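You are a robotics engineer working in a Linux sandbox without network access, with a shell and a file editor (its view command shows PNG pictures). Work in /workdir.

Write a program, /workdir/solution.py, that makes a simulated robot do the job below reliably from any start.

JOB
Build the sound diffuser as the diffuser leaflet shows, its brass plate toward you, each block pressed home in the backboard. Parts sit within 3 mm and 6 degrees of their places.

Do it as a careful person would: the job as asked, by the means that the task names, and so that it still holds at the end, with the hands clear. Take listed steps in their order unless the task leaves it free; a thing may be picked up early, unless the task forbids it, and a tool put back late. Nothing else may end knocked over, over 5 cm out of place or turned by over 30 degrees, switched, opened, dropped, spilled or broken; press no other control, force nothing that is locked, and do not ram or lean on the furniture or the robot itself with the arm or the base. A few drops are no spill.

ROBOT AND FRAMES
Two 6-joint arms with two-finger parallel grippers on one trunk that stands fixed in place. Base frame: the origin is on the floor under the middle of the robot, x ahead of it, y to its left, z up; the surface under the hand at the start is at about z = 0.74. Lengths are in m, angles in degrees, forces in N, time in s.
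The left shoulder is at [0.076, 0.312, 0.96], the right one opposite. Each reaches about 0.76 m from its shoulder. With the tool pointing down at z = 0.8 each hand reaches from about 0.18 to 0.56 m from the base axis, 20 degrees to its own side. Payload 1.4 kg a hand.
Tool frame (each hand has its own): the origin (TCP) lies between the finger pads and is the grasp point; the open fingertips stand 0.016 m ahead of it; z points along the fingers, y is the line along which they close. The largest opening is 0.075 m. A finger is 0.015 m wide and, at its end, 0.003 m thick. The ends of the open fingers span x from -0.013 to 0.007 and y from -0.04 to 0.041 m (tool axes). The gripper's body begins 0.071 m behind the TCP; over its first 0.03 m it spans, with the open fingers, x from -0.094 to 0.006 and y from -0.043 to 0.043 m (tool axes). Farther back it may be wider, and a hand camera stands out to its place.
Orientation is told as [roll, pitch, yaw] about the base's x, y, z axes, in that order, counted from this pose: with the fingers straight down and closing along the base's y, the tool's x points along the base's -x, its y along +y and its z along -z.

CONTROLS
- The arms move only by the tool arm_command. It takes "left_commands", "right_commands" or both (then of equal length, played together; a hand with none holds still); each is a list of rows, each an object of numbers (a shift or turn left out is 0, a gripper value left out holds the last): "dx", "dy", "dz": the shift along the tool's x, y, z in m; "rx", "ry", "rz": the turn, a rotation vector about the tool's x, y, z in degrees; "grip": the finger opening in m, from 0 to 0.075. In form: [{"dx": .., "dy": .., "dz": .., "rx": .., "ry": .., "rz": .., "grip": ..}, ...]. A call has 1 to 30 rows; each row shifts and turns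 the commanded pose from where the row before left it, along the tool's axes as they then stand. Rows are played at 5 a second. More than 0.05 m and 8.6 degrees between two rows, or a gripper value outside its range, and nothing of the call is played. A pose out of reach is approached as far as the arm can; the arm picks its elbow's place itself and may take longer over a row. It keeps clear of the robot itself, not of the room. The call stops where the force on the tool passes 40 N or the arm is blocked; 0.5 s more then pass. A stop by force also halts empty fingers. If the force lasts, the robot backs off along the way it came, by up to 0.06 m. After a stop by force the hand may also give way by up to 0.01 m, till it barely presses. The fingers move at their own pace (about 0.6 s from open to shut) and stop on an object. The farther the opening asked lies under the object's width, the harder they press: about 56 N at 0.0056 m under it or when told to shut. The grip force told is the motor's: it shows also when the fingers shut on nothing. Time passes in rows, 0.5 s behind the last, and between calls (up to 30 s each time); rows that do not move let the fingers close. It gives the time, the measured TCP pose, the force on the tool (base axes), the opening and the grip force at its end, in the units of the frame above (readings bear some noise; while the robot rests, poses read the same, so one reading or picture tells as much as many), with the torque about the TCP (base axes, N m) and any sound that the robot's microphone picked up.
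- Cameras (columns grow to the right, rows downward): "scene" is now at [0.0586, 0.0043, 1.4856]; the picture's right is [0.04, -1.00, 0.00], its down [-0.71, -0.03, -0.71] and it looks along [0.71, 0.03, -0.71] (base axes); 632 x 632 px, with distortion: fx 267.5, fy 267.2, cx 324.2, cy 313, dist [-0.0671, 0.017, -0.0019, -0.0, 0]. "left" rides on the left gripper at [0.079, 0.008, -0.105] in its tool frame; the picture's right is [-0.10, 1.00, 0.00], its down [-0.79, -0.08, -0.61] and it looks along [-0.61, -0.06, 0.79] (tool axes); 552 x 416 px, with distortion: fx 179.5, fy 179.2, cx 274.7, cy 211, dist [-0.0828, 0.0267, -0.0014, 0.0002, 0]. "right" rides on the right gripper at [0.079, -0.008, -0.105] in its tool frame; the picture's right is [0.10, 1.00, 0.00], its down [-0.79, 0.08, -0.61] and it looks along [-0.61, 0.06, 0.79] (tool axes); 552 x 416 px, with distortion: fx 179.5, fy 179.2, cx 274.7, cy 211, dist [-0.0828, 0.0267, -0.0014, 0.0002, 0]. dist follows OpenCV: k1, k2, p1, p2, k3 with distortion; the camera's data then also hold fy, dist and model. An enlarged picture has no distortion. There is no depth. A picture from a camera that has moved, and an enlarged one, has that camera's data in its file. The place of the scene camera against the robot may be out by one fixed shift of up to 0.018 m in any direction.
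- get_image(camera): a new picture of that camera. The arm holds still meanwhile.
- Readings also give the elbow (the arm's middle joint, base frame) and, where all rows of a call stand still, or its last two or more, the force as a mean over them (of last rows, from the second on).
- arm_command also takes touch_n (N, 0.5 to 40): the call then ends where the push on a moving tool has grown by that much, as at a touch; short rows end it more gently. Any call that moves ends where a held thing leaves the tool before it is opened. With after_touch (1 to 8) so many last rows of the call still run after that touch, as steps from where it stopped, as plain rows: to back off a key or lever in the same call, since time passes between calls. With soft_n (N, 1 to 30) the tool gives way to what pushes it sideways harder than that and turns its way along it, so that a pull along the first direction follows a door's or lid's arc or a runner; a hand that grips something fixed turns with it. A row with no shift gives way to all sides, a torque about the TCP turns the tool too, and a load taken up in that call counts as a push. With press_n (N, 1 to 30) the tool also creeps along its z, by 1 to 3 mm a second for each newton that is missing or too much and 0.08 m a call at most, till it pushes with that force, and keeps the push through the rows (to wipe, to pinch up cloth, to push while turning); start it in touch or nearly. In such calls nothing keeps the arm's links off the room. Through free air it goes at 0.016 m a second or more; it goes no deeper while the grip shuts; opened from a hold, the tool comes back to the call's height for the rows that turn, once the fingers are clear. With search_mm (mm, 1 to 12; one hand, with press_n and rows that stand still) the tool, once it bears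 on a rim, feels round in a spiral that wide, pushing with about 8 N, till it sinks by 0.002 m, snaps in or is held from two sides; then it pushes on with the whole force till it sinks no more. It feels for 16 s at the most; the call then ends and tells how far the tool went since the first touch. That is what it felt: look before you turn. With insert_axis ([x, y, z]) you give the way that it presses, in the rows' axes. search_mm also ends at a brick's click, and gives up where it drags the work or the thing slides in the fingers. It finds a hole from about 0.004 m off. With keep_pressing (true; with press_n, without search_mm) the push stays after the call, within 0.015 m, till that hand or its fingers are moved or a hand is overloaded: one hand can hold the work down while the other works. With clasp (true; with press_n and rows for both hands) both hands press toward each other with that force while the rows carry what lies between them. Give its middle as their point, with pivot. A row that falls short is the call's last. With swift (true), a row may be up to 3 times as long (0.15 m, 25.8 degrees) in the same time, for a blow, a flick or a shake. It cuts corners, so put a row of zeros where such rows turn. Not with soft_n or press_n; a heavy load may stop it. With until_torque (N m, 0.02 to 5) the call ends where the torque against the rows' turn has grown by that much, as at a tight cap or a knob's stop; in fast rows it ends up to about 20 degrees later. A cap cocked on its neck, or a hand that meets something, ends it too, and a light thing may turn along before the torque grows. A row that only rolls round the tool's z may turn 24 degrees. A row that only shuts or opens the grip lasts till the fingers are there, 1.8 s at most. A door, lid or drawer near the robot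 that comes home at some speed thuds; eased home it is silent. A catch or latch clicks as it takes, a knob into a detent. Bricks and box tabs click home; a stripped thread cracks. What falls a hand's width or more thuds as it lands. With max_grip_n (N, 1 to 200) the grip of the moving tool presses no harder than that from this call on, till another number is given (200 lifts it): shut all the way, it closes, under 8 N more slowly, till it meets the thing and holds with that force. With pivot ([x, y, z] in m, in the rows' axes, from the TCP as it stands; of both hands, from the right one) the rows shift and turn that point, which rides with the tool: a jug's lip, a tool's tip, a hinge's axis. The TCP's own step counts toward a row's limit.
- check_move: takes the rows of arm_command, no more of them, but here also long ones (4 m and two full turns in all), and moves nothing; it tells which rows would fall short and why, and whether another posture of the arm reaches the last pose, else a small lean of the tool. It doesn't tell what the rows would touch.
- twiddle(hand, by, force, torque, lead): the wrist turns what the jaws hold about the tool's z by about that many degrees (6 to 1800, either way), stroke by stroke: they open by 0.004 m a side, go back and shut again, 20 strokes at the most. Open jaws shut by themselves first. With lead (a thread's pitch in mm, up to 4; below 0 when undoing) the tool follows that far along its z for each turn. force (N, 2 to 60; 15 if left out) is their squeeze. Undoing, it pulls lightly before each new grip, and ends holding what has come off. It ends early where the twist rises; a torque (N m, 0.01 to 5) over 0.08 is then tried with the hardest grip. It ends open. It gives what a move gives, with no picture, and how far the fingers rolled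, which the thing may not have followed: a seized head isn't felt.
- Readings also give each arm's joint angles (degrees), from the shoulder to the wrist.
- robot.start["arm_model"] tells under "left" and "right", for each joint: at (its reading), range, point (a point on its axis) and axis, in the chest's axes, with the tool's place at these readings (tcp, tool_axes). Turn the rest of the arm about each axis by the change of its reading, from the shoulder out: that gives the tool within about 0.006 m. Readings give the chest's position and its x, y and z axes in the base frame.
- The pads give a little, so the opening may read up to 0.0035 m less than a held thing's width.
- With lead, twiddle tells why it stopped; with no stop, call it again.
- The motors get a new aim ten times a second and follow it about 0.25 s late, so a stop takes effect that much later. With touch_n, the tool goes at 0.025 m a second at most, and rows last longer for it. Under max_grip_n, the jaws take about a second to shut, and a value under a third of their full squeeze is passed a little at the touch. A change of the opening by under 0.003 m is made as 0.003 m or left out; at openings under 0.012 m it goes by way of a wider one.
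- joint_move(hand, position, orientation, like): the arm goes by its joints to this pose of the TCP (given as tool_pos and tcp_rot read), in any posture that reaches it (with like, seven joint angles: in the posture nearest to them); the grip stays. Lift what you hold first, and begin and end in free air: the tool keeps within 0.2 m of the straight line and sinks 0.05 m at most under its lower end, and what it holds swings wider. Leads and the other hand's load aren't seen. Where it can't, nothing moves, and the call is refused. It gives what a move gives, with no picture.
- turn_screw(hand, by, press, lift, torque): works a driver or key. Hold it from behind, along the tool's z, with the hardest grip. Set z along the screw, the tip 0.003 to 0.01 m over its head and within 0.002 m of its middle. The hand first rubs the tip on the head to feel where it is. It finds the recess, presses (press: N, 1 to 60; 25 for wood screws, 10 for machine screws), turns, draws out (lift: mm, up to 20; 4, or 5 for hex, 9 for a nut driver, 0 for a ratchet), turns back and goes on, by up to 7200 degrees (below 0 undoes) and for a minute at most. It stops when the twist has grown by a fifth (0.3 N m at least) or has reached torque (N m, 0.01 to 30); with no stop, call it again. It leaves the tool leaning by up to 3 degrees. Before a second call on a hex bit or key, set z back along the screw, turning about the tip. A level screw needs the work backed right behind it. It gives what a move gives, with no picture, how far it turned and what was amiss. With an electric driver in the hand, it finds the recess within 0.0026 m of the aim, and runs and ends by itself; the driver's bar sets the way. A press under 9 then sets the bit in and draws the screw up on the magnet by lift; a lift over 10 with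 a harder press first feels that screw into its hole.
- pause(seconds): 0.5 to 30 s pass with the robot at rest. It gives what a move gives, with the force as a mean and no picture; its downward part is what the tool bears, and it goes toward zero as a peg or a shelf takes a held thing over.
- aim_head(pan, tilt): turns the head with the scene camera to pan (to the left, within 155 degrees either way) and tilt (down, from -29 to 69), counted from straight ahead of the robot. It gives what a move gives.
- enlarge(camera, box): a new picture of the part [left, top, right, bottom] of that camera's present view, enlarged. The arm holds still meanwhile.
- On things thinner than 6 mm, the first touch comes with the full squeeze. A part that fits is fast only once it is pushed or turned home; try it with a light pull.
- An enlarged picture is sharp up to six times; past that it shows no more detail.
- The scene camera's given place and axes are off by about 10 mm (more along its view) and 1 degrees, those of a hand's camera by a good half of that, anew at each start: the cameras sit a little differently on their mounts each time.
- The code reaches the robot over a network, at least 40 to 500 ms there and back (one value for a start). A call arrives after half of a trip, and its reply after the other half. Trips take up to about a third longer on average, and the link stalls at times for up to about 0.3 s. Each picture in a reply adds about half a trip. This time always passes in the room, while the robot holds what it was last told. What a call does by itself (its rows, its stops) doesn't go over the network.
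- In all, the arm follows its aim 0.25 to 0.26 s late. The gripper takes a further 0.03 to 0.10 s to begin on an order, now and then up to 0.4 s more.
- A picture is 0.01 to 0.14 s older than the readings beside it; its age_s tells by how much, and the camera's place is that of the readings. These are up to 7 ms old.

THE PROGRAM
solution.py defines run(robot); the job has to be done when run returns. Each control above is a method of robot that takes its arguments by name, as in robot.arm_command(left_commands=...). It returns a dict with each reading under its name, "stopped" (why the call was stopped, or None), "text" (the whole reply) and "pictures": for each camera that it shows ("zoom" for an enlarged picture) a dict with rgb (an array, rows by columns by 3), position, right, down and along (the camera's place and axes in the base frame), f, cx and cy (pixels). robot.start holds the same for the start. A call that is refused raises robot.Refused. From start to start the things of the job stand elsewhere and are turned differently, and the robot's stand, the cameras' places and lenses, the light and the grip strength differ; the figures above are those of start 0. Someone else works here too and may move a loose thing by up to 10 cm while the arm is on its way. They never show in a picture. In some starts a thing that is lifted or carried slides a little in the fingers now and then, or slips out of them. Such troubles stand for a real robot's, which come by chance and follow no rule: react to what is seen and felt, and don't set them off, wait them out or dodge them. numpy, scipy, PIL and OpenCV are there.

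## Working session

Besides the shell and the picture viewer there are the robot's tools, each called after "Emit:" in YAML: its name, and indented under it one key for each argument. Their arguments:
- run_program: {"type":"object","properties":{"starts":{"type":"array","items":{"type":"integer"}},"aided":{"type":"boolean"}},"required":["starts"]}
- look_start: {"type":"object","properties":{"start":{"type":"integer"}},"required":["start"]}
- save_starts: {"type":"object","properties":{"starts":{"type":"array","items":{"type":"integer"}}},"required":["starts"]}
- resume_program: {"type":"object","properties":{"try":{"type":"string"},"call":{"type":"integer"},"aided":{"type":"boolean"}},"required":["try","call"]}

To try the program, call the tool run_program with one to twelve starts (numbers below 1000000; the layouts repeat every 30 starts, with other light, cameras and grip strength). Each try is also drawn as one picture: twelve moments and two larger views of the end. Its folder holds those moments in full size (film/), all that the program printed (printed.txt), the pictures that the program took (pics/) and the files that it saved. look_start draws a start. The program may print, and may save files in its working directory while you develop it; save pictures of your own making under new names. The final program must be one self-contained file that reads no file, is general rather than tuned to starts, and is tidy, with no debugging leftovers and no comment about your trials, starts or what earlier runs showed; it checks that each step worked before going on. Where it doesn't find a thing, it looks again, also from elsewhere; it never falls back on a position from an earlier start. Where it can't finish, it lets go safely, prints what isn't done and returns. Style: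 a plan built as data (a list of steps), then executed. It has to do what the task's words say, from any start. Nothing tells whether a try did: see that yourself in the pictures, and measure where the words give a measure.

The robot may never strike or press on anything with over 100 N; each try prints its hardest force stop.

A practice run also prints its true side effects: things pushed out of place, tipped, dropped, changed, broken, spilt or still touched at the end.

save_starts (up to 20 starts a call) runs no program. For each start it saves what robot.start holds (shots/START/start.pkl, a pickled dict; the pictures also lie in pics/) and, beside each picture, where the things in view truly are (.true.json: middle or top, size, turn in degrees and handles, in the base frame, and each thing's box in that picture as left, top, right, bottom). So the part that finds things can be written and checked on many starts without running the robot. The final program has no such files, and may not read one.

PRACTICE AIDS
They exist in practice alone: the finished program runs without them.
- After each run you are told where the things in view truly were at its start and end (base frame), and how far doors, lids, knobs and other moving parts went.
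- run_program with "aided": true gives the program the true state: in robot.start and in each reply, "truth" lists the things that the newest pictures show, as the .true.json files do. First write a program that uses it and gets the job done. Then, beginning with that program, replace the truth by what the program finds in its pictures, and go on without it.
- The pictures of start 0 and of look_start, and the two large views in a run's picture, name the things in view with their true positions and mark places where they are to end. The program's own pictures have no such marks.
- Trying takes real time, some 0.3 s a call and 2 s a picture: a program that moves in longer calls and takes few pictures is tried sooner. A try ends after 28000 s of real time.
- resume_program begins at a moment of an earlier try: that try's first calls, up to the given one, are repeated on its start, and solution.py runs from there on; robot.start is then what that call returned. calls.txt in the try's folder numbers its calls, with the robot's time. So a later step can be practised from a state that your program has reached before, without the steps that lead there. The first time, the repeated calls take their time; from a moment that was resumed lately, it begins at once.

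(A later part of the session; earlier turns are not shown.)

Emit:
run_program:
  starts: [20,21,23,24,25,26]

```text
start 20: the program ran to its end; ended at 664 s after 399 calls; force stops 0; side effects: none; picture: runs/029_start20/film.png
truly, at the start (base frame, m): short block middle [0.45, 0.22, 0.768], turned -93.0 degrees; tall block middle [0.61, -0.29, 0.793], turned -93.0 degrees; medium block middle [0.53, -0.215, 0.781], turned -91.0 degrees; tall block middle [0.51, 0.295, 0.793], turned -90.0 degrees; short block middle [0.45, -0.215, 0.768], turned -89.0 degrees; medium block middle [0.45, 0.145, 0.781], turned -83.0 degrees; extra tall block middle [0.53, 0.22, 0.806], turned -86.0 degrees; short block middle [0.53, 0.145, 0.768], turned -88.0 degrees; extra tall block middle [0.51, -0.365, 0.806], turned -83.0 degrees; tall block middle [0.45, -0.29, 0.793], turned -94.0 degrees; short block middle [0.61, 0.145, 0.768], turned -95.0 degrees; extra tall block middle [0.61, 0.22, 0.806], turned -88.0 degrees; medium block middle [0.61, -0.215, 0.781], turned -96.0 degrees; tall block middle [0.53, -0.29, 0.793], turned -97.0 degrees; reel deck zero button middle [0.258, 0.625, 0.894], slid to -0.0 (shut 0.0, open 0.002); reel deck stop button middle [0.216, 0.625, 0.894], slid to -0.0 (shut 0.0, open 0.002)
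truly, at the end (base frame, m): short block middle [0.52, -0.077, 0.779], turned -89.0 degrees; tall block middle [0.477, 0.007, 0.804], turned -90.0 degrees; medium block middle [0.478, -0.035, 0.791], turned -90.0 degrees; tall block middle [0.561, 0.049, 0.804], turned -90.0 degrees; short block middle [0.478, -0.119, 0.779], turned -90.0 degrees; medium block middle [0.519, 0.049, 0.791], turned -90.0 degrees; extra tall block middle [0.562, -0.035, 0.816], turned -89.0 degrees; short block middle [0.477, 0.049, 0.779], turned -89.0 degrees; extra tall block middle [0.52, -0.119, 0.816], turned -90.0 degrees; tall block middle [0.478, -0.077, 0.804], turned -90.0 degrees; extra tall block middle [0.519, 0.007, 0.816], turned -89.0 degrees; medium block middle [0.562, -0.077, 0.791], turned -90.0 degrees; tall block middle [0.562, -0.119, 0.804], turned -90.0 degrees; reel deck zero button middle [0.258, 0.625, 0.894], slid to -0.0 (shut 0.0, open 0.002); reel deck stop button middle [0.216, 0.625, 0.894], slid to -0.0 (shut 0.0, open 0.002); reel deck play button middle [0.174, 0.625, 0.894], slid to -0.0 (shut 0.0, open 0.002)
truly, parts that move: reel deck zero button slides from 0 (shut) to 2 (open) mm: -0 at the start, -0 to -0 on the way, -0 at the end; reel deck stop button slides from 0 (shut) to 2 (open) mm: -0 at the start, -0 to -0 on the way, -0 at the end; reel deck play button slides from 0 (shut) to 2 (open) mm: -0 at the start, -0 to -0 on the way, -0 at the end
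Seat the short block of row 3, column 5: the short block did not go into its socket
The diffuser is built.

start 21: the program ran to its end; ended at 563 s after 390 calls; force stops 0; side effects: none; picture: runs/029_start21/film.png
truly, at the start (base frame, m): short block middle [0.45, 0.22, 0.768], turned -93.0 degrees; tall block middle [0.61, -0.29, 0.793], turned -93.0 degrees; medium block middle [0.53, -0.215, 0.781], turned -91.0 degrees; tall block middle [0.51, 0.295, 0.793], turned -90.0 degrees; short block middle [0.45, -0.215, 0.768], turned -89.0 degrees; medium block middle [0.45, 0.145, 0.781], turned -83.0 degrees; extra tall block middle [0.53, 0.22, 0.806], turned -86.0 degrees; short block middle [0.53, 0.145, 0.768], turned -88.0 degrees; extra tall block middle [0.51, -0.365, 0.806], turned -83.0 degrees; tall block middle [0.45, -0.29, 0.793], turned -94.0 degrees; short block middle [0.61, 0.145, 0.768], turned -95.0 degrees; extra tall block middle [0.61, 0.22, 0.806], turned -88.0 degrees; medium block middle [0.61, -0.215, 0.781], turned -96.0 degrees; tall block middle [0.53, -0.29, 0.793], turned -97.0 degrees; diffuser backboard middle [0.52, -0.035, 0.761], turned -90.0 degrees; diffuser tray middle [0.56, -0.035, 0.751], turned -90.0 degrees
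truly, at the end (base frame, m): short block middle [0.478, 0.049, 0.779], turned -90.0 degrees; tall block middle [0.478, -0.077, 0.804], turned -91.0 degrees; medium block middle [0.478, -0.035, 0.791], turned -90.0 degrees; tall block middle [0.562, 0.049, 0.804], turned -90.0 degrees; short block middle [0.478, -0.119, 0.779], turned -90.0 degrees; medium block middle [0.52, 0.049, 0.791], turned -90.0 degrees; extra tall block middle [0.52, 0.007, 0.816], turned -89.0 degrees; short block middle [0.52, -0.077, 0.779], turned -89.0 degrees; extra tall block middle [0.52, -0.119, 0.816], turned -90.0 degrees; tall block middle [0.562, -0.119, 0.804], turned -90.0 degrees; short block middle [0.562, 0.007, 0.779], turned -90.0 degrees; extra tall block middle [0.562, -0.035, 0.816], turned -89.0 degrees; medium block middle [0.562, -0.077, 0.791], turned -90.0 degrees; tall block middle [0.478, 0.007, 0.804], turned -90.0 degrees; reel deck stop button middle [0.216, 0.625, 0.894], slid to -0.0 (shut 0.0, open 0.002); reel deck play button middle [0.174, 0.625, 0.894], slid to -0.0 (shut 0.0, open 0.002)
truly, parts that move: reel deck zero button slides from 0 (shut) to 2 (open) mm: -0 at the start, -0 to -0 on the way, -0 at the end; reel deck stop button slides from 0 (shut) to 2 (open) mm: -0 at the start, -0 to -0 on the way, -0 at the end; reel deck play button slides from 0 (shut) to 2 (open) mm: -0 at the start, -0 to -0 on the way, -0 at the end
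Seat the short block of row 3, column 5: the short block did not go into its socket
Seat the medium block of row 3, column 3: the medium block is not where it was
The diffuser is built.

start 23: the program ran to its end; ended at 531 s after 344 calls; force stops 0; side effects: none; picture: runs/029_start23/film.png
truly, at the start (base frame, m): short block middle [0.45, 0.22, 0.768], turned -93.0 degrees; tall block middle [0.61, -0.29, 0.793], turned -93.0 degrees; medium block middle [0.53, -0.215, 0.781], turned -91.0 degrees; tall block middle [0.51, 0.295, 0.793], turned -90.0 degrees; short block middle [0.45, -0.215, 0.768], turned -89.0 degrees; medium block middle [0.45, 0.145, 0.781], turned -83.0 degrees; extra tall block middle [0.53, 0.22, 0.806], turned -86.0 degrees; short block middle [0.53, 0.145, 0.768], turned -88.0 degrees; extra tall block middle [0.51, -0.365, 0.806], turned -83.0 degrees; tall block middle [0.45, -0.29, 0.793], turned -94.0 degrees; short block middle [0.61, 0.145, 0.768], turned -95.0 degrees; extra tall block middle [0.61, 0.22, 0.806], turned -88.0 degrees; medium block middle [0.61, -0.215, 0.781], turned -96.0 degrees; tall block middle [0.53, -0.29, 0.793], turned -97.0 degrees; reel deck zero button middle [0.258, 0.625, 0.894], slid to -0.0 (shut 0.0, open 0.002); reel deck stop button middle [0.216, 0.625, 0.894], slid to -0.0 (shut 0.0, open 0.002)
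truly, at the end (base frame, m): short block middle [0.518, -0.077, 0.779], turned -89.0 degrees; tall block middle [0.476, -0.077, 0.804], turned -90.0 degrees; medium block middle [0.476, -0.035, 0.791], turned -90.0 degrees; tall block middle [0.56, 0.049, 0.804], turned -90.0 degrees; short block middle [0.476, -0.119, 0.779], turned -90.0 degrees; medium block middle [0.518, 0.049, 0.791], turned -90.0 degrees; extra tall block middle [0.518, 0.007, 0.816], turned -89.0 degrees; short block middle [0.476, 0.049, 0.779], turned -90.0 degrees; extra tall block middle [0.518, -0.119, 0.816], turned -90.0 degrees; tall block middle [0.56, -0.119, 0.804], turned -90.0 degrees; short block middle [0.56, 0.007, 0.779], turned -90.0 degrees; extra tall block middle [0.56, -0.035, 0.816], turned -89.0 degrees; medium block middle [0.56, -0.077, 0.791], turned -90.0 degrees; tall block middle [0.476, 0.007, 0.804], turned -90.0 degrees; reel deck zero button middle [0.258, 0.625, 0.894], slid to -0.0 (shut 0.0, open 0.002); reel deck stop button middle [0.216, 0.625, 0.894], slid to -0.0 (shut 0.0, open 0.002)
truly, parts that move: reel deck zero button slides from 0 (shut) to 2 (open) mm: -0 at the start, -0 to -0 on the way, -0 at the end; reel deck stop button slides from 0 (shut) to 2 (open) mm: -0 at the start, -0 to -0 on the way, -0 at the end
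The diffuser is built.

start 24: the program ran to its end; ended at 520 s after 376 calls; force stops 0; side effects: none; picture: runs/029_start24/film.png
truly, at the start (base frame, m): short block middle [0.45, 0.22, 0.768], turned -93.0 degrees; tall block middle [0.61, -0.29, 0.793], turned -93.0 degrees; medium block middle [0.53, -0.215, 0.781], turned -91.0 degrees; tall block middle [0.51, 0.295, 0.793], turned -90.0 degrees; short block middle [0.45, -0.215, 0.768], turned -89.0 degrees; medium block middle [0.45, 0.145, 0.781], turned -83.0 degrees; extra tall block middle [0.53, 0.22, 0.806], turned -86.0 degrees; short block middle [0.53, 0.145, 0.768], turned -88.0 degrees; extra tall block middle [0.51, -0.365, 0.806], turned -83.0 degrees; tall block middle [0.45, -0.29, 0.793], turned -94.0 degrees; short block middle [0.61, 0.145, 0.768], turned -95.0 degrees; extra tall block middle [0.61, 0.22, 0.806], turned -88.0 degrees; medium block middle [0.61, -0.215, 0.781], turned -96.0 degrees; tall block middle [0.53, -0.29, 0.793], turned -97.0 degrees; diffuser backboard middle [0.52, -0.035, 0.761], turned -90.0 degrees; diffuser tray middle [0.56, -0.035, 0.751], turned -90.0 degrees
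truly, at the end (base frame, m): short block middle [0.518, -0.077, 0.779], turned -89.0 degrees; tall block middle [0.476, 0.007, 0.804], turned -90.0 degrees; medium block middle [0.476, -0.035, 0.791], turned -90.0 degrees; tall block middle [0.56, 0.049, 0.804], turned -90.0 degrees; short block middle [0.476, -0.119, 0.779], turned -90.0 degrees; medium block middle [0.518, 0.049, 0.791], turned -90.0 degrees; extra tall block middle [0.518, 0.007, 0.816], turned -89.0 degrees; short block middle [0.476, 0.049, 0.779], turned -90.0 degrees; extra tall block middle [0.518, -0.119, 0.816], turned -90.0 degrees; tall block middle [0.56, -0.119, 0.804], turned -90.0 degrees; short block middle [0.56, 0.007, 0.779], turned -90.0 degrees; extra tall block middle [0.56, -0.035, 0.816], turned -90.0 degrees; medium block middle [0.56, -0.077, 0.791], turned -90.0 degrees; tall block middle [0.476, -0.077, 0.804], turned -91.0 degrees; reel deck zero button middle [0.258, 0.625, 0.894], slid to -0.0 (shut 0.0, open 0.002); reel deck stop button middle [0.216, 0.625, 0.894], slid to -0.0 (shut 0.0, open 0.002)
truly, parts that move: reel deck wind button slides from 0 (shut) to 2 (open) mm: -0 at the start, -0 to -0 on the way, -0 at the end; reel deck zero button slides from 0 (shut) to 2 (open) mm: -0 at the start, -0 to -0 on the way, -0 at the end; reel deck stop button slides from 0 (shut) to 2 (open) mm: -0 at the start, -0 to -0 on the way, -0 at the end
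Seat the short block of row 2, column 4: the fingers did not get hold of the short block
The diffuser is built.

start 25: the program ran to its end; ended at 551 s after 362 calls; force stops 0; side effects: none; picture: runs/029_start25/film.png
truly, at the start (base frame, m): short block middle [0.45, 0.22, 0.768], turned -93.0 degrees; tall block middle [0.61, -0.29, 0.793], turned -93.0 degrees; medium block middle [0.53, -0.215, 0.781], turned -91.0 degrees; tall block middle [0.51, 0.295, 0.793], turned -90.0 degrees; short block middle [0.45, -0.215, 0.768], turned -89.0 degrees; medium block middle [0.45, 0.145, 0.781], turned -83.0 degrees; extra tall block middle [0.53, 0.22, 0.806], turned -86.0 degrees; short block middle [0.53, 0.145, 0.768], turned -88.0 degrees; extra tall block middle [0.51, -0.365, 0.806], turned -83.0 degrees; tall block middle [0.45, -0.29, 0.793], turned -94.0 degrees; short block middle [0.61, 0.145, 0.768], turned -95.0 degrees; extra tall block middle [0.61, 0.22, 0.806], turned -88.0 degrees; medium block middle [0.61, -0.215, 0.781], turned -96.0 degrees; tall block middle [0.53, -0.29, 0.793], turned -97.0 degrees; reel deck zero button middle [0.258, 0.625, 0.894], slid to -0.0 (shut 0.0, open 0.002); reel deck stop button middle [0.216, 0.625, 0.894], slid to -0.0 (shut 0.0, open 0.002)
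truly, at the end (base frame, m): short block middle [0.52, -0.077, 0.779], turned -90.0 degrees; tall block middle [0.478, 0.007, 0.804], turned -90.0 degrees; medium block middle [0.478, -0.035, 0.791], turned -90.0 degrees; tall block middle [0.562, 0.049, 0.804], turned -90.0 degrees; short block middle [0.478, -0.119, 0.779], turned -90.0 degrees; medium block middle [0.52, 0.049, 0.791], turned -90.0 degrees; extra tall block middle [0.562, -0.035, 0.816], turned -90.0 degrees; short block middle [0.478, 0.049, 0.779], turned -90.0 degrees; extra tall block middle [0.52, -0.119, 0.816], turned -90.0 degrees; tall block middle [0.562, -0.119, 0.804], turned -90.0 degrees; extra tall block middle [0.52, 0.007, 0.816], turned -89.0 degrees; medium block middle [0.562, -0.077, 0.791], turned -90.0 degrees; tall block middle [0.478, -0.077, 0.804], turned -91.0 degrees; reel deck zero button middle [0.258, 0.625, 0.894], slid to -0.0 (shut 0.0, open 0.002); reel deck stop button middle [0.216, 0.625, 0.894], slid to -0.0 (shut 0.0, open 0.002); reel deck play button middle [0.174, 0.625, 0.894], slid to -0.0 (shut 0.0, open 0.002)
truly, parts that move: reel deck zero button slides from 0 (shut) to 2 (open) mm: -0 at the start, -0 to -0 on the way, -0 at the end; reel deck stop button slides from 0 (shut) to 2 (open) mm: -0 at the start, -0 to -0 on the way, -0 at the end; reel deck play button slides from 0 (shut) to 2 (open) mm: -0 at the start, -0 to -0 on the way, -0 at the end
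Seat the short block of row 2, column 4: the short block is not where it was
The diffuser is built.

start 26: the program ran to its end; ended at 546 s after 373 calls; force stops 0; side effects: none; picture: runs/029_start26/film.png
truly, at the start (base frame, m): short block middle [0.45, 0.22, 0.768], turned -93.0 degrees; tall block middle [0.61, -0.29, 0.793], turned -93.0 degrees; medium block middle [0.53, -0.215, 0.781], turned -91.0 degrees; tall block middle [0.51, 0.295, 0.793], turned -90.0 degrees; short block middle [0.45, -0.215, 0.768], turned -89.0 degrees; medium block middle [0.45, 0.145, 0.781], turned -83.0 degrees; extra tall block middle [0.53, 0.22, 0.806], turned -86.0 degrees; short block middle [0.53, 0.145, 0.768], turned -88.0 degrees; extra tall block middle [0.51, -0.365, 0.806], turned -83.0 degrees; tall block middle [0.45, -0.29, 0.793], turned -94.0 degrees; short block middle [0.61, 0.145, 0.768], turned -95.0 degrees; extra tall block middle [0.61, 0.22, 0.806], turned -88.0 degrees; medium block middle [0.61, -0.215, 0.781], turned -96.0 degrees; tall block middle [0.53, -0.29, 0.793], turned -97.0 degrees; reel deck zero button middle [0.258, 0.625, 0.894], slid to -0.0 (shut 0.0, open 0.002); reel deck stop button middle [0.216, 0.625, 0.894], slid to -0.0 (shut 0.0, open 0.002)
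truly, at the end (base frame, m): short block middle [0.475, 0.05, 0.779], turned -91.0 degrees; tall block middle [0.474, -0.076, 0.804], turned -91.0 degrees; medium block middle [0.474, -0.034, 0.791], turned -91.0 degrees; tall block middle [0.559, 0.049, 0.804], turned -91.0 degrees; short block middle [0.474, -0.118, 0.779], turned -90.0 degrees; medium block middle [0.517, 0.05, 0.791], turned -91.0 degrees; extra tall block middle [0.517, 0.008, 0.816], turned -90.0 degrees; short block middle [0.516, -0.076, 0.779], turned -90.0 degrees; extra tall block middle [0.516, -0.118, 0.816], turned -91.0 degrees; tall block middle [0.558, -0.119, 0.804], turned -91.0 degrees; extra tall block middle [0.558, -0.035, 0.816], turned -90.0 degrees; medium block middle [0.558, -0.077, 0.791], turned -91.0 degrees; tall block middle [0.475, 0.008, 0.804], turned -91.0 degrees; reel deck zero button middle [0.258, 0.625, 0.894], slid to -0.0 (shut 0.0, open 0.002); reel deck stop button middle [0.216, 0.625, 0.894], slid to -0.0 (shut 0.0, open 0.002); reel deck play button middle [0.174, 0.625, 0.894], slid to -0.0 (shut 0.0, open 0.002)
truly, parts that move: reel deck zero button slides from 0 (shut) to 2 (open) mm: -0 at the start, -0 to -0 on the way, -0 at the end; reel deck stop button slides from 0 (shut) to 2 (open) mm: -0 at the start, -0 to -0 on the way, -0 at the end; reel deck play button slides from 0 (shut) to 2 (open) mm: -0 at the start, -0 to -0 on the way, -0 at the end
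The diffuser is built.
```

```bash
cd /workdir; cat dev/show.sh; for s in 20 21 24; do echo == $s; grep -n 'PRINT' runs/029_start$s/log.txt; done
```

```text
#!/bin/sh
# show.sh run from to
awk -v a=$2 -v b=$3 '{n=substr($0,2,4)+0} n>=a && n<=b' /workdir/runs/$1/log.txt | grep -v "    load" | sed 's/tcp-in-block/tib/; s/held //; s/gap 0.0 //; s/low \[\] //; s/(left hand).*//; s/(right hand).*//; s/  */ /g; s/\[ /[/g' | cut -c1-${4:-190}
== 20
127:[ 110  170.5] PRINT Seat the short block of row 3, column 5: the short block did not go into its socket
486:[ 399  663.1] PRINT The diffuser is built.
== 21
130:[ 113  161.1] PRINT Seat the short block of row 3, column 5: the short block did not go into its socket
211:[ 177  259.3] PRINT Seat the medium block of row 3, column 3: the medium block is not where it was
481:[ 390  562.6] PRINT The diffuser is built.
== 24
49:[  43   58.8] PRINT Seat the short block of row 2, column 4: the fingers did not get hold of the short block
464:[ 376  520.3] PRINT The diffuser is built.
```

View /workdir/runs/029_start20/film.png

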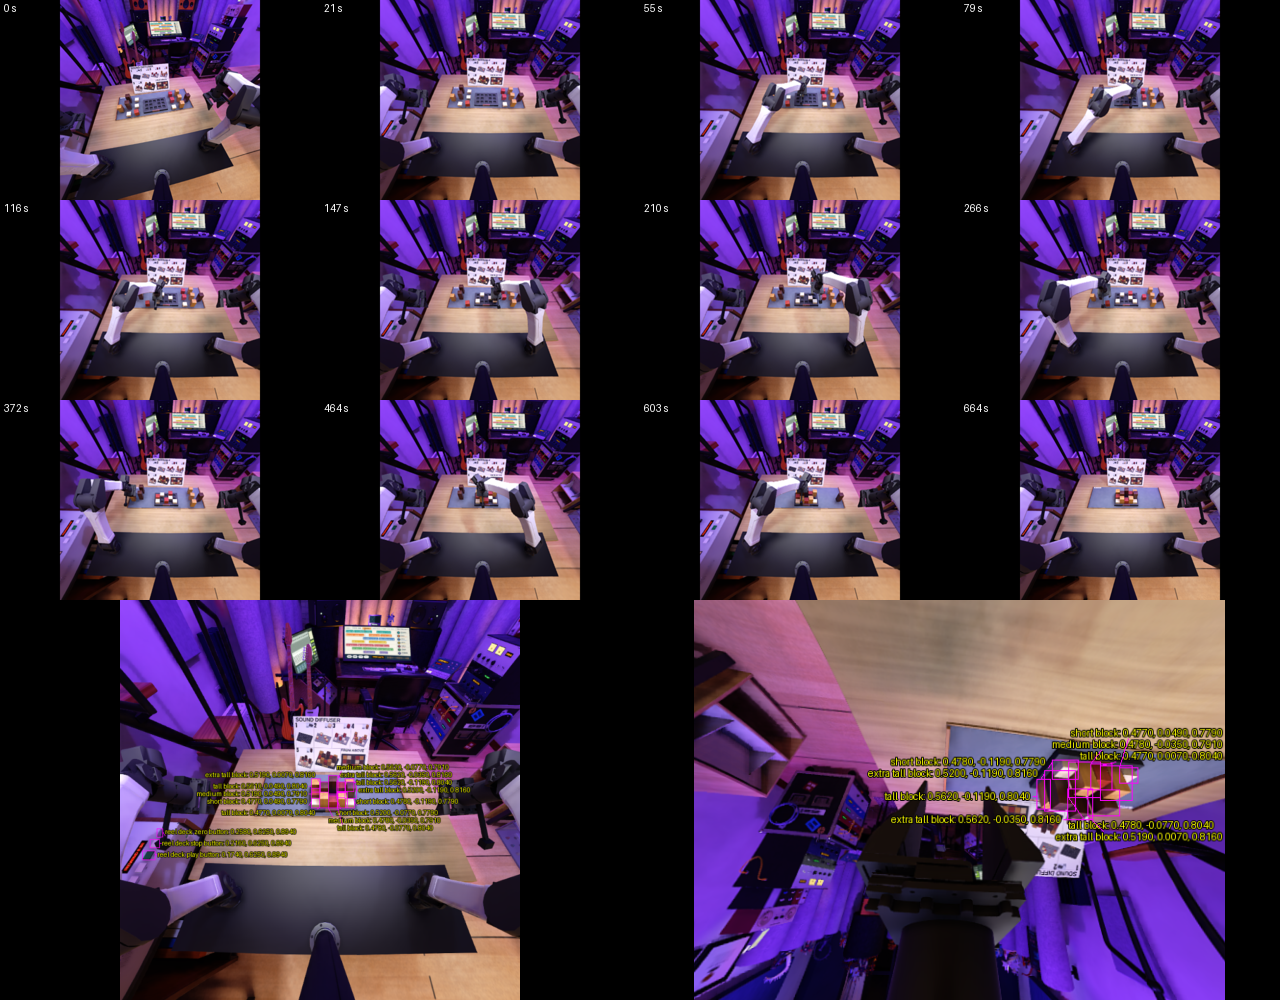

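```bash
cd /workdir; dev/show.sh 029_start20 66 125 210
```

```text
[66 115.8] !! arm_command ['heard: snap'] 
[66 115.8] push 4 [0.4 -0.2 -4. ] F [-0.2 1.6 6.3] T [-2.5 0.2 -0.9] off [-1.5 0.4 -0.4] rot [-0.1 -0.1 0.2] tib [-3.4 0.2 24.7]
[67 117.0] push 1 [0. 0. 0.] F [-1.4 1.5 -0.2] T [-2.1 0.2 0.1] off [-0.1 0.8 1.4] rot [-0.2 -0.3 0.3] tib [-3.4 0.2 24.7]
[68 118.3] grip 0.052 0.052 0.0 F [-0.2 -0.4 0.1]
[68 118.3] choose ('short', (2, 4)) 0.1s right ('s', 457, -217, 762, -1) yaw -1 slant 20 z [0.34, -0.01, -0.94] tib [-5. 0. 23.] open 0.052 cost 1.8 near None
[68 118.3] pick
[69 120.3] move left 1 to [484. 48.5 897. ] miss [4.5 -1.1 0.7] F [-0.8 0.1 -0.5] gap 0.052 
[70 124.0] move left 5 to [300. 400. 1000.] miss [-0.6 -0.6 -0.3] F [-0.1 -0.6 -0.4] gap 0.052 
[71 126.6] move right 3 to [451.9 -216.8 897. ] miss [1.1 3.6 0.5] F [-1.6 -0.6 -0.7] gap 0.052 
[72 126.6] look right 0.3s sup 0.91 n 428 err [8.7 2.8 0.7] [-0.1 0.1 -0.1] 
[73 129.5] move right 1 to [451.9 -216.5 812.7] miss [-0.6 -1.7 -0.1] F [0.6 0.6 1.1] gap 0.052 
[74 129.5] look right 0.3s sup 0.89 n 369 err [8.2 4.3 0.8] [-0.1 0.1 0.1] 
[75 131.9] move right 1 to [452.4 -216.6 786. ] miss [-0.4 -0.1 1.2] F [0.5 0.2 0.8] gap 0.052 
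[76 133.2] grip 0.0 0.039 57.0 F [-0.3 -0.4 1.7]
[76 133.2] lower
[77 134.5] move right 1 to [452.8 -216.9 812.1] miss [1.4 0.3 -1.3] F [-1. -0.5 -0.6] gap 0.039 off [-25.6 -96.3 13.7] rot [-0.1 -0.3 0.4] tib [-4.6 0. 25.1]
[78 136.6] move right 2 to [481. -120.6 847.8] miss [-0.5 2.2 0.2] F [-2.1 -1.4 -0.9] gap 0.039 off [-0.5 2.2 50.9] rot [-0.1 -0.1 0.3] tib [-4.6 0. 25.1]
[79 136.6] look right 0.3s sup 0.89 n 409 err [9.2 4.1 0.2] [-0.1 0.1 -0. ] off [-0.2 0.2 50.2] rot [-0.3 1.4 0.3] tib [-4.5 0.1 24.6]
[80 138.6] move right 1 to [479.8 -120.6 830.6] miss [-0.5 0.8 0.7] F [0.5 0.4 -1. ] gap 0.039 off [-1.9 0.7 34.7] rot [-0.1 0.3 -0.1] tib [-4.5 0.1 24.6]
[81 138.6] look right 0.3s sup 0.86 n 381 err [8.8 4.4 -0.2] [-0.1 0.2 -0. ] off [-0.4 1.1 34.4] rot [0.2 0.1 -0.2] tib [-4.4 -0. 24.5]
[82 141.3] move right 1 to [479.9 -120.6 813.5] miss [3.4 1.6 6.2] F [-1.3 -1.4 5.7] gap 0.039 off [2.3 1.7 23.2] rot [0.3 -0.6 -0. ] tib [-4.4 -0. 24.5]
[83 141.3] look right 0.3s sup 0.85 n 373 err [8.7 5. 1.6] [0. 0.1 -0.1] off [1.9 2.1 25.1] rot [0.4 -0.5 0. ] tib [-4.2 -0. 24.4]
[84 143.3] move right 1 to [480.1 -120.6 813.4] miss [3.3 2.1 7.9] F [-1.5 -0.6 6.8] gap 0.039 off [2.3 2.3 24.9] rot [0.4 -0.7 0.1] tib [-4.2 -0. 24.4]
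[85 143.3] look right 0.3s sup 0.85 n 373 err [8.7 5.1 1.7] [0. 0.1 -0.1] off [2.2 2.2 25.2] rot [0.4 -0.6 0.1] tib [-4.2 -0. 24.3]
[86 145.4] move right 1 to [480.1 -120.6 813.3] miss [3.8 2. 8.1] F [-1.9 -0.5 7.6] gap 0.039 off [2.8 2.2 25.2] rot [0.4 -0.7 0.1] tib [-4.2 -0. 24.3]
[87 145.4] look right 0.3s sup 0.85 n 373 err [8.7 5.5 1.6] [0. 0.1 -0. ] off [2.5 2.4 25.1] rot [0.4 -0.7 0.2] tib [-4.2 -0. 24.3]
[88 147.4] move right 1 to [480.1 -120.6 813.3] miss [4.4 0.9 8.1] F [-2. 0.3 6.4] gap 0.039 off [3.5 1.1 25.2] rot [0.5 -0.9 -0. ] tib [-4.2 -0. 24.3]
[89 147.4] look right 0.3s sup 0.85 n 376 err [8.3 6.6 1.6] [0. 0.1 0.2] off [2.9 2.5 25.1] rot [0.4 -0.8 0.2] tib [-4.2 -0. 24.4]
[90 149.5] move right 1 to [480.1 -120.6 813.4] miss [4.4 2.2 8.1] F [-1.1 0.1 5.7] gap 0.039 off [3.5 2.5 25.2] rot [0.5 -1. 0.1] tib [-4.2 -0. 24.4]
[91 149.5] look right 0.3s sup 0.85 n 375 err [8.3 6.5 1.6] [0. 0.1 0.2] off [3.3 2.6 25.1] rot [0.5 -0.9 0.2] tib [-4.2 -0. 24.3]
[92 151.6] move right 1 to [480.1 -120.6 813.3] miss [4.7 2.7 8.1] F [-0.8 -0.1 7. ] gap 0.039 off [3.8 3.1 25.2] rot [0.6 -1.1 0.2] tib [-4.2 -0. 24.3]
[93 151.6] look right 0.3s sup 0.85 n 376 err [8.3 6.1 1.7] [-0. 0.1 0.1] off [3.8 2.8 25. ] rot [0.6 -1. 0.2] tib [-4.2 -0. 24.3]
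[94 153.6] move right 1 to [480.1 -120.6 813.3] miss [4.9 2.9 8.1] F [-2.1 -0.4 5.6] gap 0.039 off [4.1 3.2 25.2] rot [0.6 -1.2 0.2] tib [-4.2 -0. 24.3]
[95 153.6] look right 0.3s sup 0.85 n 375 err [8.6 5.5 1.5] [0. 0.1 0.1] off [4.4 3. 24.9] rot [0.7 -1.2 0.2] tib [-4.2 0. 24.4]
[96 155.7] move right 1 to [480.1 -120.6 813.4] miss [5.5 2.7 7.6] F [-0.2 -0.8 6.7] gap 0.039 off [4.7 3. 24.7] rot [0.6 -1.3 0.2] tib [-4.2 0. 24.4]
[97 155.7] look right 0.3s sup 0.85 n 374 err [8.9 5.4 1.6] [0. 0. 0.1] off [4.7 3.2 24.9] rot [0.7 -1.3 0.1] tib [-4.2 0. 24.4]
[98 157.8] move right 1 to [480.1 -120.6 813.4] miss [5.8 2.7 7.6] F [0. -0.9 6.6] gap 0.039 off [5.1 3.1 24.7] rot [0.8 -1.3 0.1] tib [-4.2 0. 24.4]
[99 157.8] look right 0.3s sup 0.85 n 373 err [9. 5.4 1.7] [0. -0. 0.1] off [4.9 3.2 24.9] rot [0.7 -1.4 0.1] tib [-4.2 0. 24.3]
[100 159.9] move right 1 to [480.1 -120.6 813.3] miss [5.8 3.1 7.7] F [-0.6 -0.1 6. ] gap 0.039 off [5.1 3.4 24.8] rot [0.8 -1.4 0.1] tib [-4.2 0. 24.3]
[101 159.9] look right 0.3s sup 0.85 n 373 err [9.1 5.2 1.6] [0. -0. 0.1] off [5. 3.3 24.9] rot [0.8 -1.4 0.1] tib [-4.2 0. 24.3]
[102 162.0] move right 1 to [480.1 -120.6 813.3] miss [6.1 2.9 7.7] F [0. -0.6 7.5] gap 0.039 off [5.3 3.3 24.8] rot [0.8 -1.4 0. ] tib [-4.2 0. 24.3]
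[103 162.0] look right 0.3s sup 0.86 n 372 err [9.1 5.2 1.6] [0. -0. 0.] off [5.1 3.3 24.9] rot [0.8 -1.4 0.1] tib [-4.2 0. 24.3]
[104 164.2] move right 1 to [480.1 -120.6 813.3] miss [6. 3.2 7.6] F [-0.5 -0.5 6.6] gap 0.039 off [5.3 3.6 24.7] rot [0.8 -1.5 0. ] tib [-4.2 0. 24.3]
[105 164.2] look right 0.3s sup 0.85 n 372 err [9.3 5. 1.6] [0. -0. 0.] off [5.2 3.3 24.9] rot [0.8 -1.4 0.1] tib [-4.2 0. 24.3]
[106 166.3] move right 1 to [480.1 -120.6 813.3] miss [6.2 3. 7.6] F [-1.8 -0.3 7. ] gap 0.039 off [5.5 3.5 24.7] rot [0.8 -1.5 0.1] tib [-4.2 0. 24.3]
[107 166.3] look right 0.3s sup 0.85 n 372 err [9.3 4.9 1.7] [0. -0. 0.] off [5.3 3.3 24.8] rot [0.8 -1.5 0.1] tib [-4.2 0. 24.3]
[108 168.4] move right 1 to [480.1 -120.6 813.3] miss [6. 3.2 7.7] F [-0.6 -1.4 7.2] gap 0.039 off [5.3 3.6 24.9] rot [0.7 -1.5 0.1] tib [-4.2 0. 24.3]
[109 168.4] look right 0.3s sup 0.85 n 372 err [9.3 4.7 1.6] [0. -0. -0.] off [5.3 3.3 24.8] rot [0.8 -1.5 0.1] tib [-4.2 0. 24.3]
[110 170.5] move right 1 to [480.1 -120.6 813.3] miss [6.2 2.9 7.7] F [-0.8 0.9 7.6] gap 0.039 off [5.6 3.3 24.8] rot [0.7 -1.5 -0.1] tib [-4.2 0. 24.3]
[110 170.5] PRINT Seat the short block of row 3, column 5: the short block did not go into its socket
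[110 170.5] regroup
[111 172.0] move right 1 to [486.3 -117.7 846.6] miss [-6.8 -2.4 -10.3] F [0.1 0.5 0.3] gap 0.039 off [-1.9 0.5 40. ] rot [0. 0.2 0.1] tib [-4.2 0. 24.3]
[112 176.7] move right 4 to [300. -400. 1000.] miss [-1.2 -0.5 -0.1] F [0.3 0.1 -1. ] gap 0.039 off [-178.8 -282.2 203.7] rot [-0.8 -2. 0.6] tib [-4.2 0. 24.3]
[113 176.7] survey 0.3s board [528.7 -37. 772. ] -0.6 [('t', 456, -292, 762, -5), ('e', 542, 218, 762, 4), ('e', 516, -367, 762, 6), ('t', 536, -293, 762, 82), ('m', 461, 144, 762, 7), ('t', 615, -293, 762, 85)
[113 176.7] search_by_hand
[113 176.7] lower
[114 182.0] move right 4 to [481.7 -120.5 847. ] miss [-6.2 -0.9 -8.3] F [-2.1 -1.1 0.5] gap 0.039 off [-6.8 -1.2 42.3] rot [-0.6 1.4 0.2] tib [-4.2 0. 24.3]
[115 182.0] look right 0.3s sup 0.87 n 381 err [10.1 3.6 0.6] [-0.1 0.1 -0.1] off [-6.3 -2.8 41.4] rot [-0.8 1.3 -0.1] tib [-4.3 -0. 24.5]
[116 184.7] move right 1 to [480.2 -120.5 813.5] miss [-5.3 -4.2 -4.1] F [-0.8 -0.2 4.4] gap 0.039 off [-7.2 -4.6 12.8] rot [-0.7 1.6 -0.3] tib [-4.3 -0. 24.5]
[117 184.7] look right 0.3s sup 0.85 n 354 err [9. 4.8 1.5] [-0.2 0. 0.1] off [-9. -3.5 13.6] rot [-0.8 1.3 -0.1] tib [-3.8 0. 24.1]
[118 187.4] move right 1 to [473.5 -123.6 824.2] miss [-4.8 -1.5 -8.2] F [-0.2 0.6 -1.8] gap 0.039 off [-14.4 -5.4 19.7] rot [-1.5 2.9 -0.1] tib [-3.8 0. 24.1]
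[119 189.5] move right 1 to [480.7 -120.5 813.1] miss [-3. -1.4 -2.9] F [0. 0.1 3.3] gap 0.039 off [-4.5 -1.7 14. ] rot [-0.5 0.6 -0.1] tib [-3.8 0. 24.1]
[120 189.5] look right 0.3s sup 0.85 n 358 err [9.1 5. 1.5] [-0.1 -0. 0.1] off [-4.8 -1.6 13.8] rot [-0.4 0.6 -0.2] tib [-3.7 0. 24. ]
[121 192.2] move right 1 to [477.5 -121.9 824. ] miss [-5.1 -2.4 -8.1] F [-0.2 0.4 -2.1] gap 0.039 off [-10.5 -4.3 19.8] rot [-0.9 2. -0.2] tib [-3.7 0. 24. ]
[122 194.2] move right 1 to [480.8 -120.5 813. ] miss [-3.5 -1.4 -2.9] F [-1. -0.2 3.4] gap 0.039 off [-5. -1.6 14. ] rot [-0.3 0.5 -0.1] tib [-3.7 0. 24. ]
[123 194.2] look right 0.3s sup 0.85 n 357 err [8.9 4.9 1.2] [-0.1 0. 0. ] off [-5.3 -2. 13.7] rot [-0.2 0.7 -0.2] tib [-3.8 0. 24. ]
[124 196.9] move right 1 to [477. -122.3 824.1] miss [-5.1 -1.3 -8.2] F [0.4 -0.1 -2.2] gap 0.039 off [-11. -3.6 19.7] rot [-1. 2.2 -0.1] tib [-3.8 0. 24. ]
[125 199.0] move right 1 to [480.8 -120.5 813. ] miss [-2. -1.9 -3.6] F [0.5 -0.6 1.1] gap 0.039 off [-3.5 -2. 13.4] rot [-0.3 0.5 0.1] tib [-3.8 0. 24. ]
```

```bash
cd /workdir; dev/show.sh 029_start21 78 125 210; echo; dev/show.sh 029_start24 30 55 210
```

```text
[78 128.1] grip 0.0 0.0391 58.1 F [0.3 -0.2 1.6]
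[78 128.1] lower
[79 129.3] move right 1 to [436.5 -225.2 810.3] miss [5.2 0.9 6. ] F [-0.3 0.5 -1.2] gap 0.0391 off [-21. -94.6 19.9] rot [0.3 -1. 0.7] tib [-3.4 0. 24.5]
[80 131.2] move right 2 to [462.7 -129.3 847.2] miss [1.4 2.2 1.2] F [-1.5 -1.3 -0.6] gap 0.0391 off [1.5 2.3 51.9] rot [0.2 -0.2 0.3] tib [-3.4 0. 24.5]
[81 131.2] look right 0.3s sup 0.86 n 403 err [-12.3 -12.1 -0.8] [-0.2 -0. 0.1] off [0.4 -0.1 50.1] rot [-0.3 1.1 0.1] tib [-3.2 0. 24.1]
[82 133.0] move right 1 to [461.5 -129.3 830.1] miss [-1.5 -0.6 -1. ] F [-0.4 -0.5 -0.3] gap 0.0391 off [-3. -0.5 33. ] rot [0. 0.5 0.1] tib [-3.2 0. 24.1]
[83 133.0] look right 0.3s sup 0.86 n 374 err [-12.7 -11.9 -0.3] [-0.1 0. 0.1] off [-2.8 -0.7 33.5] rot [0. 0.4 0.1] tib [-3. 0. 24.1]
[84 134.8] move right 1 to [461.7 -129.3 813.1] miss [-1.1 -0.3 -0.5] F [-0.3 -0.1 0.3] gap 0.0391 off [-2.4 -0.3 16.5] rot [-0.1 0.2 0.1] tib [-3. 0. 24.1]
[85 134.8] look right 0.3s sup 0.85 n 347 err [-12.5 -11.8 0.2] [-0.1 0.1 0.1] off [-2.5 -0.6 17.4] rot [-0.1 0.2 0.1] tib [-2.6 -0. 23.9]
[86 137.1] move right 1 to [462.1 -129.3 799.9] miss [0.4 -0. 1.2] F [-0.5 -0.3 0.4] gap 0.0391 off [-1. -0.1 5.2] rot [-0.1 0. 0.1] tib [-2.6 -0. 23.9]
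[87 137.1] look right 0.3s sup 0.84 n 347 err [-12.5 -11.7 0. ] [-0.1 0. 0.1] off [-2.4 -0.3 7.8] rot [-0.1 -4. 0. ] tib [-0.1 0.1 21.4]
[88 139.5] move right 1 to [462. -129.4 821.3] miss [2.2 -0.9 1.7] F [-0.9 -1. -2. ] gap 0.0391 off [-0.1 -1.1 29.7] rot [0. -4.3 -0.2] tib [-0.1 0.1 21.4]
[89 141.2] move right 1 to [464.6 -129.2 810.4] miss [6.3 2.5 11.9] F [-2.6 -1.1 3.6] gap 0.0391 off [5.7 2.6 28.9] rot [0.5 -1.9 -0.1] tib [-0.1 0.1 21.4]
[90 141.2] look right 0.3s sup 0.85 n 379 err [-13.4 -9.9 0.7] [-0.2 -0.1 0.2] off [5.3 3.7 28.1] rot [0.3 -0.9 0.1] tib [-0.9 0.1 22.2]
[91 142.8] move right 1 to [463.8 -129.2 811.2] miss [6.3 3.6 10.4] F [-3. -1. 9.4] gap 0.0391 off [5.7 3.8 27.4] rot [0.7 -1.7 0.2] tib [-0.9 0.1 22.2]
[92 142.8] look right 0.3s sup 0.85 n 378 err [-13.5 -10.3 0.8] [-0.1 -0.1 0.2] off [5.4 3.7 28. ] rot [0.8 -2.1 0. ] tib [-0.6 0.1 21.9]
[93 144.4] move right 1 to [464.1 -129.2 810.9] miss [5.8 3.4 10.6] F [-1.5 0.1 6.6] gap 0.0391 off [5.3 3.7 27.7] rot [0.8 -2.1 0.1] tib [-0.6 0.1 21.9]
[94 144.4] look right 0.3s sup 0.84 n 378 err [-13.2 -10.4 0.9] [-0. -0.1 0.2] off [5.8 3.9 27.9] rot [0.8 -2.1 0. ] tib [-0.6 0.2 21.9]
[95 146.1] move right 1 to [464.2 -129.2 810.9] miss [6.3 3.6 10.8] F [-1.8 -1.3 5.5] gap 0.0391 off [5.8 3.9 27.8] rot [0.8 -2.1 -0.1] tib [-0.6 0.2 21.9]
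[96 146.1] look right 0.3s sup 0.85 n 378 err [-13.1 -10.7 0.8] [-0. -0.1 0.2] off [5.9 3.9 27.9] rot [0.8 -2.1 -0. ] tib [-0.6 0.2 21.9]
[97 147.8] move right 1 to [464.2 -129.2 810.9] miss [6.4 3.5 10.6] F [-2.1 -0.7 3.6] gap 0.0391 off [5.9 3.8 27.7] rot [0.9 -2.1 -0. ] tib [-0.6 0.2 21.9]
[98 147.8] look right 0.3s sup 0.84 n 379 err [-13.1 -10.8 0.7] [-0. -0.1 0.1] off [6. 3.9 27.9] rot [0.8 -2.1 -0.1] tib [-0.6 0.2 21.9]
[99 149.4] move right 1 to [464.1 -129.2 810.9] miss [6.5 3.5 10.6] F [-2.7 -1.3 5.1] gap 0.0389 off [6. 3.8 27.7] rot [0.9 -2.1 -0.1] tib [-0.6 0.2 21.9]
[100 149.4] look right 0.3s sup 0.84 n 380 err [-13.2 -10.9 0.9] [-0. -0.1 0.1] off [6. 3.9 27.9] rot [0.9 -2. -0.1] tib [-0.6 0.2 21.9]
[101 151.1] move right 1 to [464.1 -129.2 810.9] miss [6.4 3.6 10.7] F [-2.5 -0.5 5.9] gap 0.0389 off [5.9 3.9 27.7] rot [0.9 -2.1 -0. ] tib [-0.6 0.2 21.9]
[102 151.1] look right 0.3s sup 0.84 n 380 err [-13.1 -10.9 1.1] [0. -0.1 0.1] off [6.2 3.9 27.9] rot [0.9 -2.1 -0.1] tib [-0.6 0.2 21.9]
[103 152.8] move right 1 to [464.1 -129.2 810.9] miss [6.6 3.5 10.8] F [-1.3 0.1 6. ] gap 0.0389 off [6.2 3.8 27.9] rot [0.9 -2.1 -0.1] tib [-0.6 0.2 21.9]
[104 152.8] look right 0.3s sup 0.84 n 380 err [-13.1 -11. 1. ] [0. -0.1 0.1] off [6.3 3.9 27.8] rot [0.9 -2. -0.2] tib [-0.6 0.2 21.9]
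[105 154.5] move right 1 to [464.1 -129.2 810.9] miss [6.9 3.4 10.9] F [-1.5 0.9 5.1] gap 0.0389 off [6.4 3.7 27.9] rot [0.9 -2.1 -0.1] tib [-0.6 0.2 21.9]
[106 154.5] look right 0.3s sup 0.85 n 380 err [-13.1 -11.1 1. ] [0. -0.1 0.1] off [6.3 3.9 27.8] rot [0.9 -2. -0.2] tib [-0.6 0.2 21.9]
[107 156.1] move right 1 to [464.1 -129.2 810.9] miss [6.9 3.4 10.9] F [-1.8 0.3 5.4] gap 0.0389 off [6.4 3.7 27.9] rot [0.9 -2.1 -0.3] tib [-0.6 0.2 21.9]
[108 156.1] look right 0.3s sup 0.84 n 380 err [-13.2 -11.1 1. ] [0. -0.1 0.1] off [6.4 3.9 27.8] rot [0.9 -2. -0.2] tib [-0.6 0.2 21.9]
[109 157.8] move right 1 to [464.1 -129.1 810.9] miss [7. 3.5 11. ] F [-1.4 0. 6.4] gap 0.0389 off [6.5 3.8 28. ] rot [0.9 -2.1 -0.2] tib [-0.6 0.2 21.9]
[110 157.8] look right 0.3s sup 0.84 n 380 err [-13.1 -11.1 0.9] [0. -0.1 0.1] off [6.5 3.9 27.7] rot [0.9 -2. -0.3] tib [-0.6 0.2 21.9]
[111 159.5] move right 1 to [464.1 -129.2 810.9] miss [7.2 3.4 10.9] F [-1. -0.4 6.5] gap 0.0389 off [6.7 3.8 27.9] rot [0.9 -2. -0.3] tib [-0.6 0.2 21.9]
[112 159.5] look right 0.3s sup 0.84 n 379 err [-13.1 -11.2 0.9] [0. -0.1 0.1] off [6.6 3.9 27.7] rot [0.9 -1.9 -0.3] tib [-0.6 0.2 22. ]
[113 161.1] move right 1 to [464.1 -129.1 811. ] miss [7.2 3.5 10.8] F [-1.1 -0.3 6.2] gap 0.0389 off [6.7 3.9 27.8] rot [1. -2. -0.2] tib [-0.6 0.2 22. ]
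[113 161.1] PRINT Seat the short block of row 3, column 5: the short block did not go into its socket
[113 161.1] regroup
[114 162.4] move right 1 to [471.3 -125.6 844.2] miss [-1.3 -1.3 -5.9] F [0.1 0.6 -1. ] gap 0.0389 off [5.1 2.4 44.4] rot [0.6 -1. -0.3] tib [-0.6 0.2 22. ]
[115 166.7] move right 4 to [300. -400. 1000.] miss [-0.4 -2.8 0.8] F [-0.6 0.2 -2.1] gap 0.0389 off [-168.5 -273.2 206.8] rot [-1. 3.7 -1.1] tib [-0.6 0.2 22. ]
[116 166.7] survey 0.3s board [507.2 -45. 772. ] 0.4 [('t', 440, -302, 762, -4), ('e', 518, 211, 762, 4), ('e', 597, 210, 762, 1), ('t', 519, -301, 762, 83), ('t', 598, -300, 762, -4), ('m', 519, -226, 762, -1)
[116 166.7] search_by_hand
[116 166.7] lower
[117 171.6] move right 4 to [465.2 -129.1 844.7] miss [-2.3 2. -3.8] F [-2.2 -1.6 -0.2] gap 0.0389 off [-2.7 2. 46.9] rot [-0. 1.1 0.4] tib [-0.6 0.2 22. ]
[118 171.6] look right 0.3s sup 0.86 n 399 err [-12.9 -12.5 -0.4] [-0.1 0.1 0.1] off [-2.7 0.5 45.9] rot [-0.1 0.9 0.3] tib [-0.7 0.2 21.9]
[119 174.1] move right 1 to [463.8 -129.1 810.9] miss [-3.4 -1.5 -2.2] F [-0.1 0.1 0.3] gap 0.0389 off [-5. -1.6 14.8] rot [-0.3 0.7 -0.1] tib [-0.7 0.2 21.9]
[120 174.1] look right 0.3s sup 0.85 n 352 err [-13.1 -12.1 -0.1] [-0. 0.1 0.2] off [-5.5 -1.2 16.9] rot [-0.2 -2.3 0. ] tib [1. 0.3 20.4]
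[121 176.3] move right 1 to [460.4 -130.2 820.4] miss [-2.9 -1.7 -4.1] F [-0.8 0.5 -1.3] gap 0.0389 off [-8.8 -3. 23.9] rot [-0.5 -1.4 0. ] tib [1. 0.3 20.4]
[122 178.0] move right 1 to [465.5 -129. 809.4] miss [-2. -1.9 -1.6] F [-2. -0.9 0.9] gap 0.0389 off [-3.5 -2. 15.4] rot [-0.3 0.5 -0.1] tib [1. 0.3 20.4]
[123 178.0] look right 0.3s sup 0.86 n 351 err [-13.6 -11.2 0.2] [-0.1 0. 0.2] off [-4.1 -0.8 14.7] rot [-0.4 3.3 -0.1] tib [-0.1 0.2 21.5]
[124 179.7] move right 1 to [464.4 -129.1 797.5] miss [-0.9 0.8 2.1] F [1.5 1.4 0.8] gap 0.0389 off [-2.3 1. 6.1] rot [0.5 0.2 0.1] tib [-0.1 0.2 21.5]
[125 179.7] look right 0.3s sup 0.84 n 353 err [-13.3 -13.3 -0.5] [-0. 0.2 -0. ] off [-1.4 -0.6 3.6] rot [0.5 3.4 -0.1] tib [-2. 0. 23.4]
[125 179.7] press

[30 40.9] move left 1 to [536.6 -4. 812.2] miss [0.2 -1.6 3.8] F [2.6 -2.6 0.4] gap 0.039 off [-1. -1.8 20.8] rot [-0.4 -0. -0.2] tib [-5.8 0.2 23.2]
[31 40.9] look left 0.2s sup 0.95 n 268 err [-23.5 -4.6 -0.2] [0.1 -0.2 -0.2] off [-0.5 -2.3 19.4] rot [-0.5 -0.4 -0.1] tib [-5.7 0.2 23.1]
[32 44.2] move left 1 to [536.7 -4.1 799.1] miss [-0.1 -0.1 -2.6] F [-2. 0.8 0.2] gap 0.039 off [-1.3 -0.1 1.5] rot [0.1 -0.4 0.2] tib [-5.7 0.2 23.1]
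[33 44.2] look left 0.3s sup 0.95 n 257 err [-23.2 -4.2 0.7] [-0. -0.3 -0.2] off [0.4 -0. 2.3] rot [-0.1 -0.8 0.2] tib [-6. 0.2 23.5]
[33 44.2] press
[34 48.0] !! arm_command ['heard: snap'] 
[34 48.0] push 4 [0.4 -0.3 -4. ] F [-3.7 2.8 7.1] T [-4. -1.7 -1.8] off [-1.5 -1. -1. ] rot [-0.5 -0.5 0.2] tib [-6. 0.2 23.5]
[35 49.1] push 1 [0. 0. 0.] F [-3. 1.8 -0.9] T [-2.6 -1.1 -1.3] off [-0.5 -1.3 0.6] rot [-0.6 -0.7 0.2] tib [-6. 0.2 23.5]
[36 50.0] grip 0.052 0.052 0.0 F [-2. 1.3 -0.1]
[36 50.0] choose ('short', (1, 3)) 0.2s left ('s', 514, 135, 762, 0) yaw 0 slant 45 z [0.71, 0.0, -0.71] tib [-5. 0. 23.] open 0.052 cost 7.4 near None
[36 50.0] pick
[37 51.9] move left 1 to [536.8 -5.4 897. ] miss [3.9 -2.8 2.7] F [0.8 0.9 -0.7] gap 0.052 
[38 53.6] move left 2 to [509.5 134.7 897. ] miss [-2. 1. -1.8] F [2.3 0. -0.5] gap 0.052 
[39 53.6] look left 0.2s sup 0.90 n 350 err [-23.9 -4.5 0.8] [-0. 0.2 -0.2] 
[40 55.9] move left 1 to [508.8 134.1 812.7] miss [-3.2 0.1 -4. ] F [0.4 -1.1 0.9] gap 0.052 
[41 55.9] look left 0.3s sup 0.88 n 344 err [-23.4 -4.8 1.9] [-0.1 -0. -0.3] 
[42 57.7] move left 1 to [508.8 134.1 786. ] miss [-2.1 -0.1 -1.8] F [-0.4 -0.9 1.9] gap 0.052 
[43 58.8] grip 0.0 0.0 36.9 F [-1.1 0. 1.7]
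[43 58.8] PRINT Seat the short block of row 2, column 4: the fingers did not get hold of the short block
[43 58.8] regroup
[44 59.8] grip 0.052 0.0518 0.1 F [-0.9 -0.9 0.2]
[45 61.6] move left 1 to [507. 134.3 897. ] miss [7.3 -2.5 6.5] F [1. 0.8 -0.4] gap 0.0518 
[46 64.6] move left 4 to [300. 400. 1000.] miss [0.7 -0.5 1.1] F [0.4 0.4 -0.8] gap 0.0518 
[49 64.6] find_loose 3.5s [('s', 572, 128, 762, 9)]
[49 64.6] survey 3.8s board [501.2 -45.9 772. ] -0.7 [('t', 429, -300, 762, -5), ('e', 515, 209, 762, 4), ('e', 488, -376, 762, 5), ('e', 594, 208, 762, 1), ('t', 508, -301, 762, 81), ('m', 590, -229, 762, 82),
[49 64.6] search_by_hand
[50 71.7] move left 4 to [522.9 128.1 917.2] miss [0.2 -0.6 -0.9] F [-3.3 0.7 -1.9] gap 0.0738 
[51 71.7] look left 0.2s sup 0.91 n 301 err [-22. -2.7 1.8] [-0.2 0. 0.1] 
[51 71.7] find_loose 1.4s [('s', 572, 128, 762, 8)]
[51 71.7] examine 1.6s ('s', 572, 128, 762, 9) -> ('s', 572, 128, 762, 8) 
[51 71.7] choose ('short', (1, 3)) 0.2s left ('s', 435, 210, 762, -3) yaw -3 slant 40 z [0.64, -0.03, -0.77] tib [-5. 0. 23.] open 0.052 cost 5.5 near None
[51 71.7] pick
[52 75.1] move left 2 to [430. 210.1 897. ] miss [-3.2 -0.1 -2. ] F [2.3 -0.6 0.2] gap 0.0518 
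[53 75.1] look left 0.2s sup 0.91 n 335 err [-24.1 -4.2 1.8] [-0.1 0.2 -0.1] 
[54 77.2] move left 1 to [429.5 210.8 812.7] miss [-4.1 -0.3 -3.3] F [-0.5 -0.7 1.1] gap 0.0518 
[55 77.2] look left 0.2s sup 0.90 n 241 err [-23. -4.7 2.6] [-0.2 0.2 -0.2] 
```

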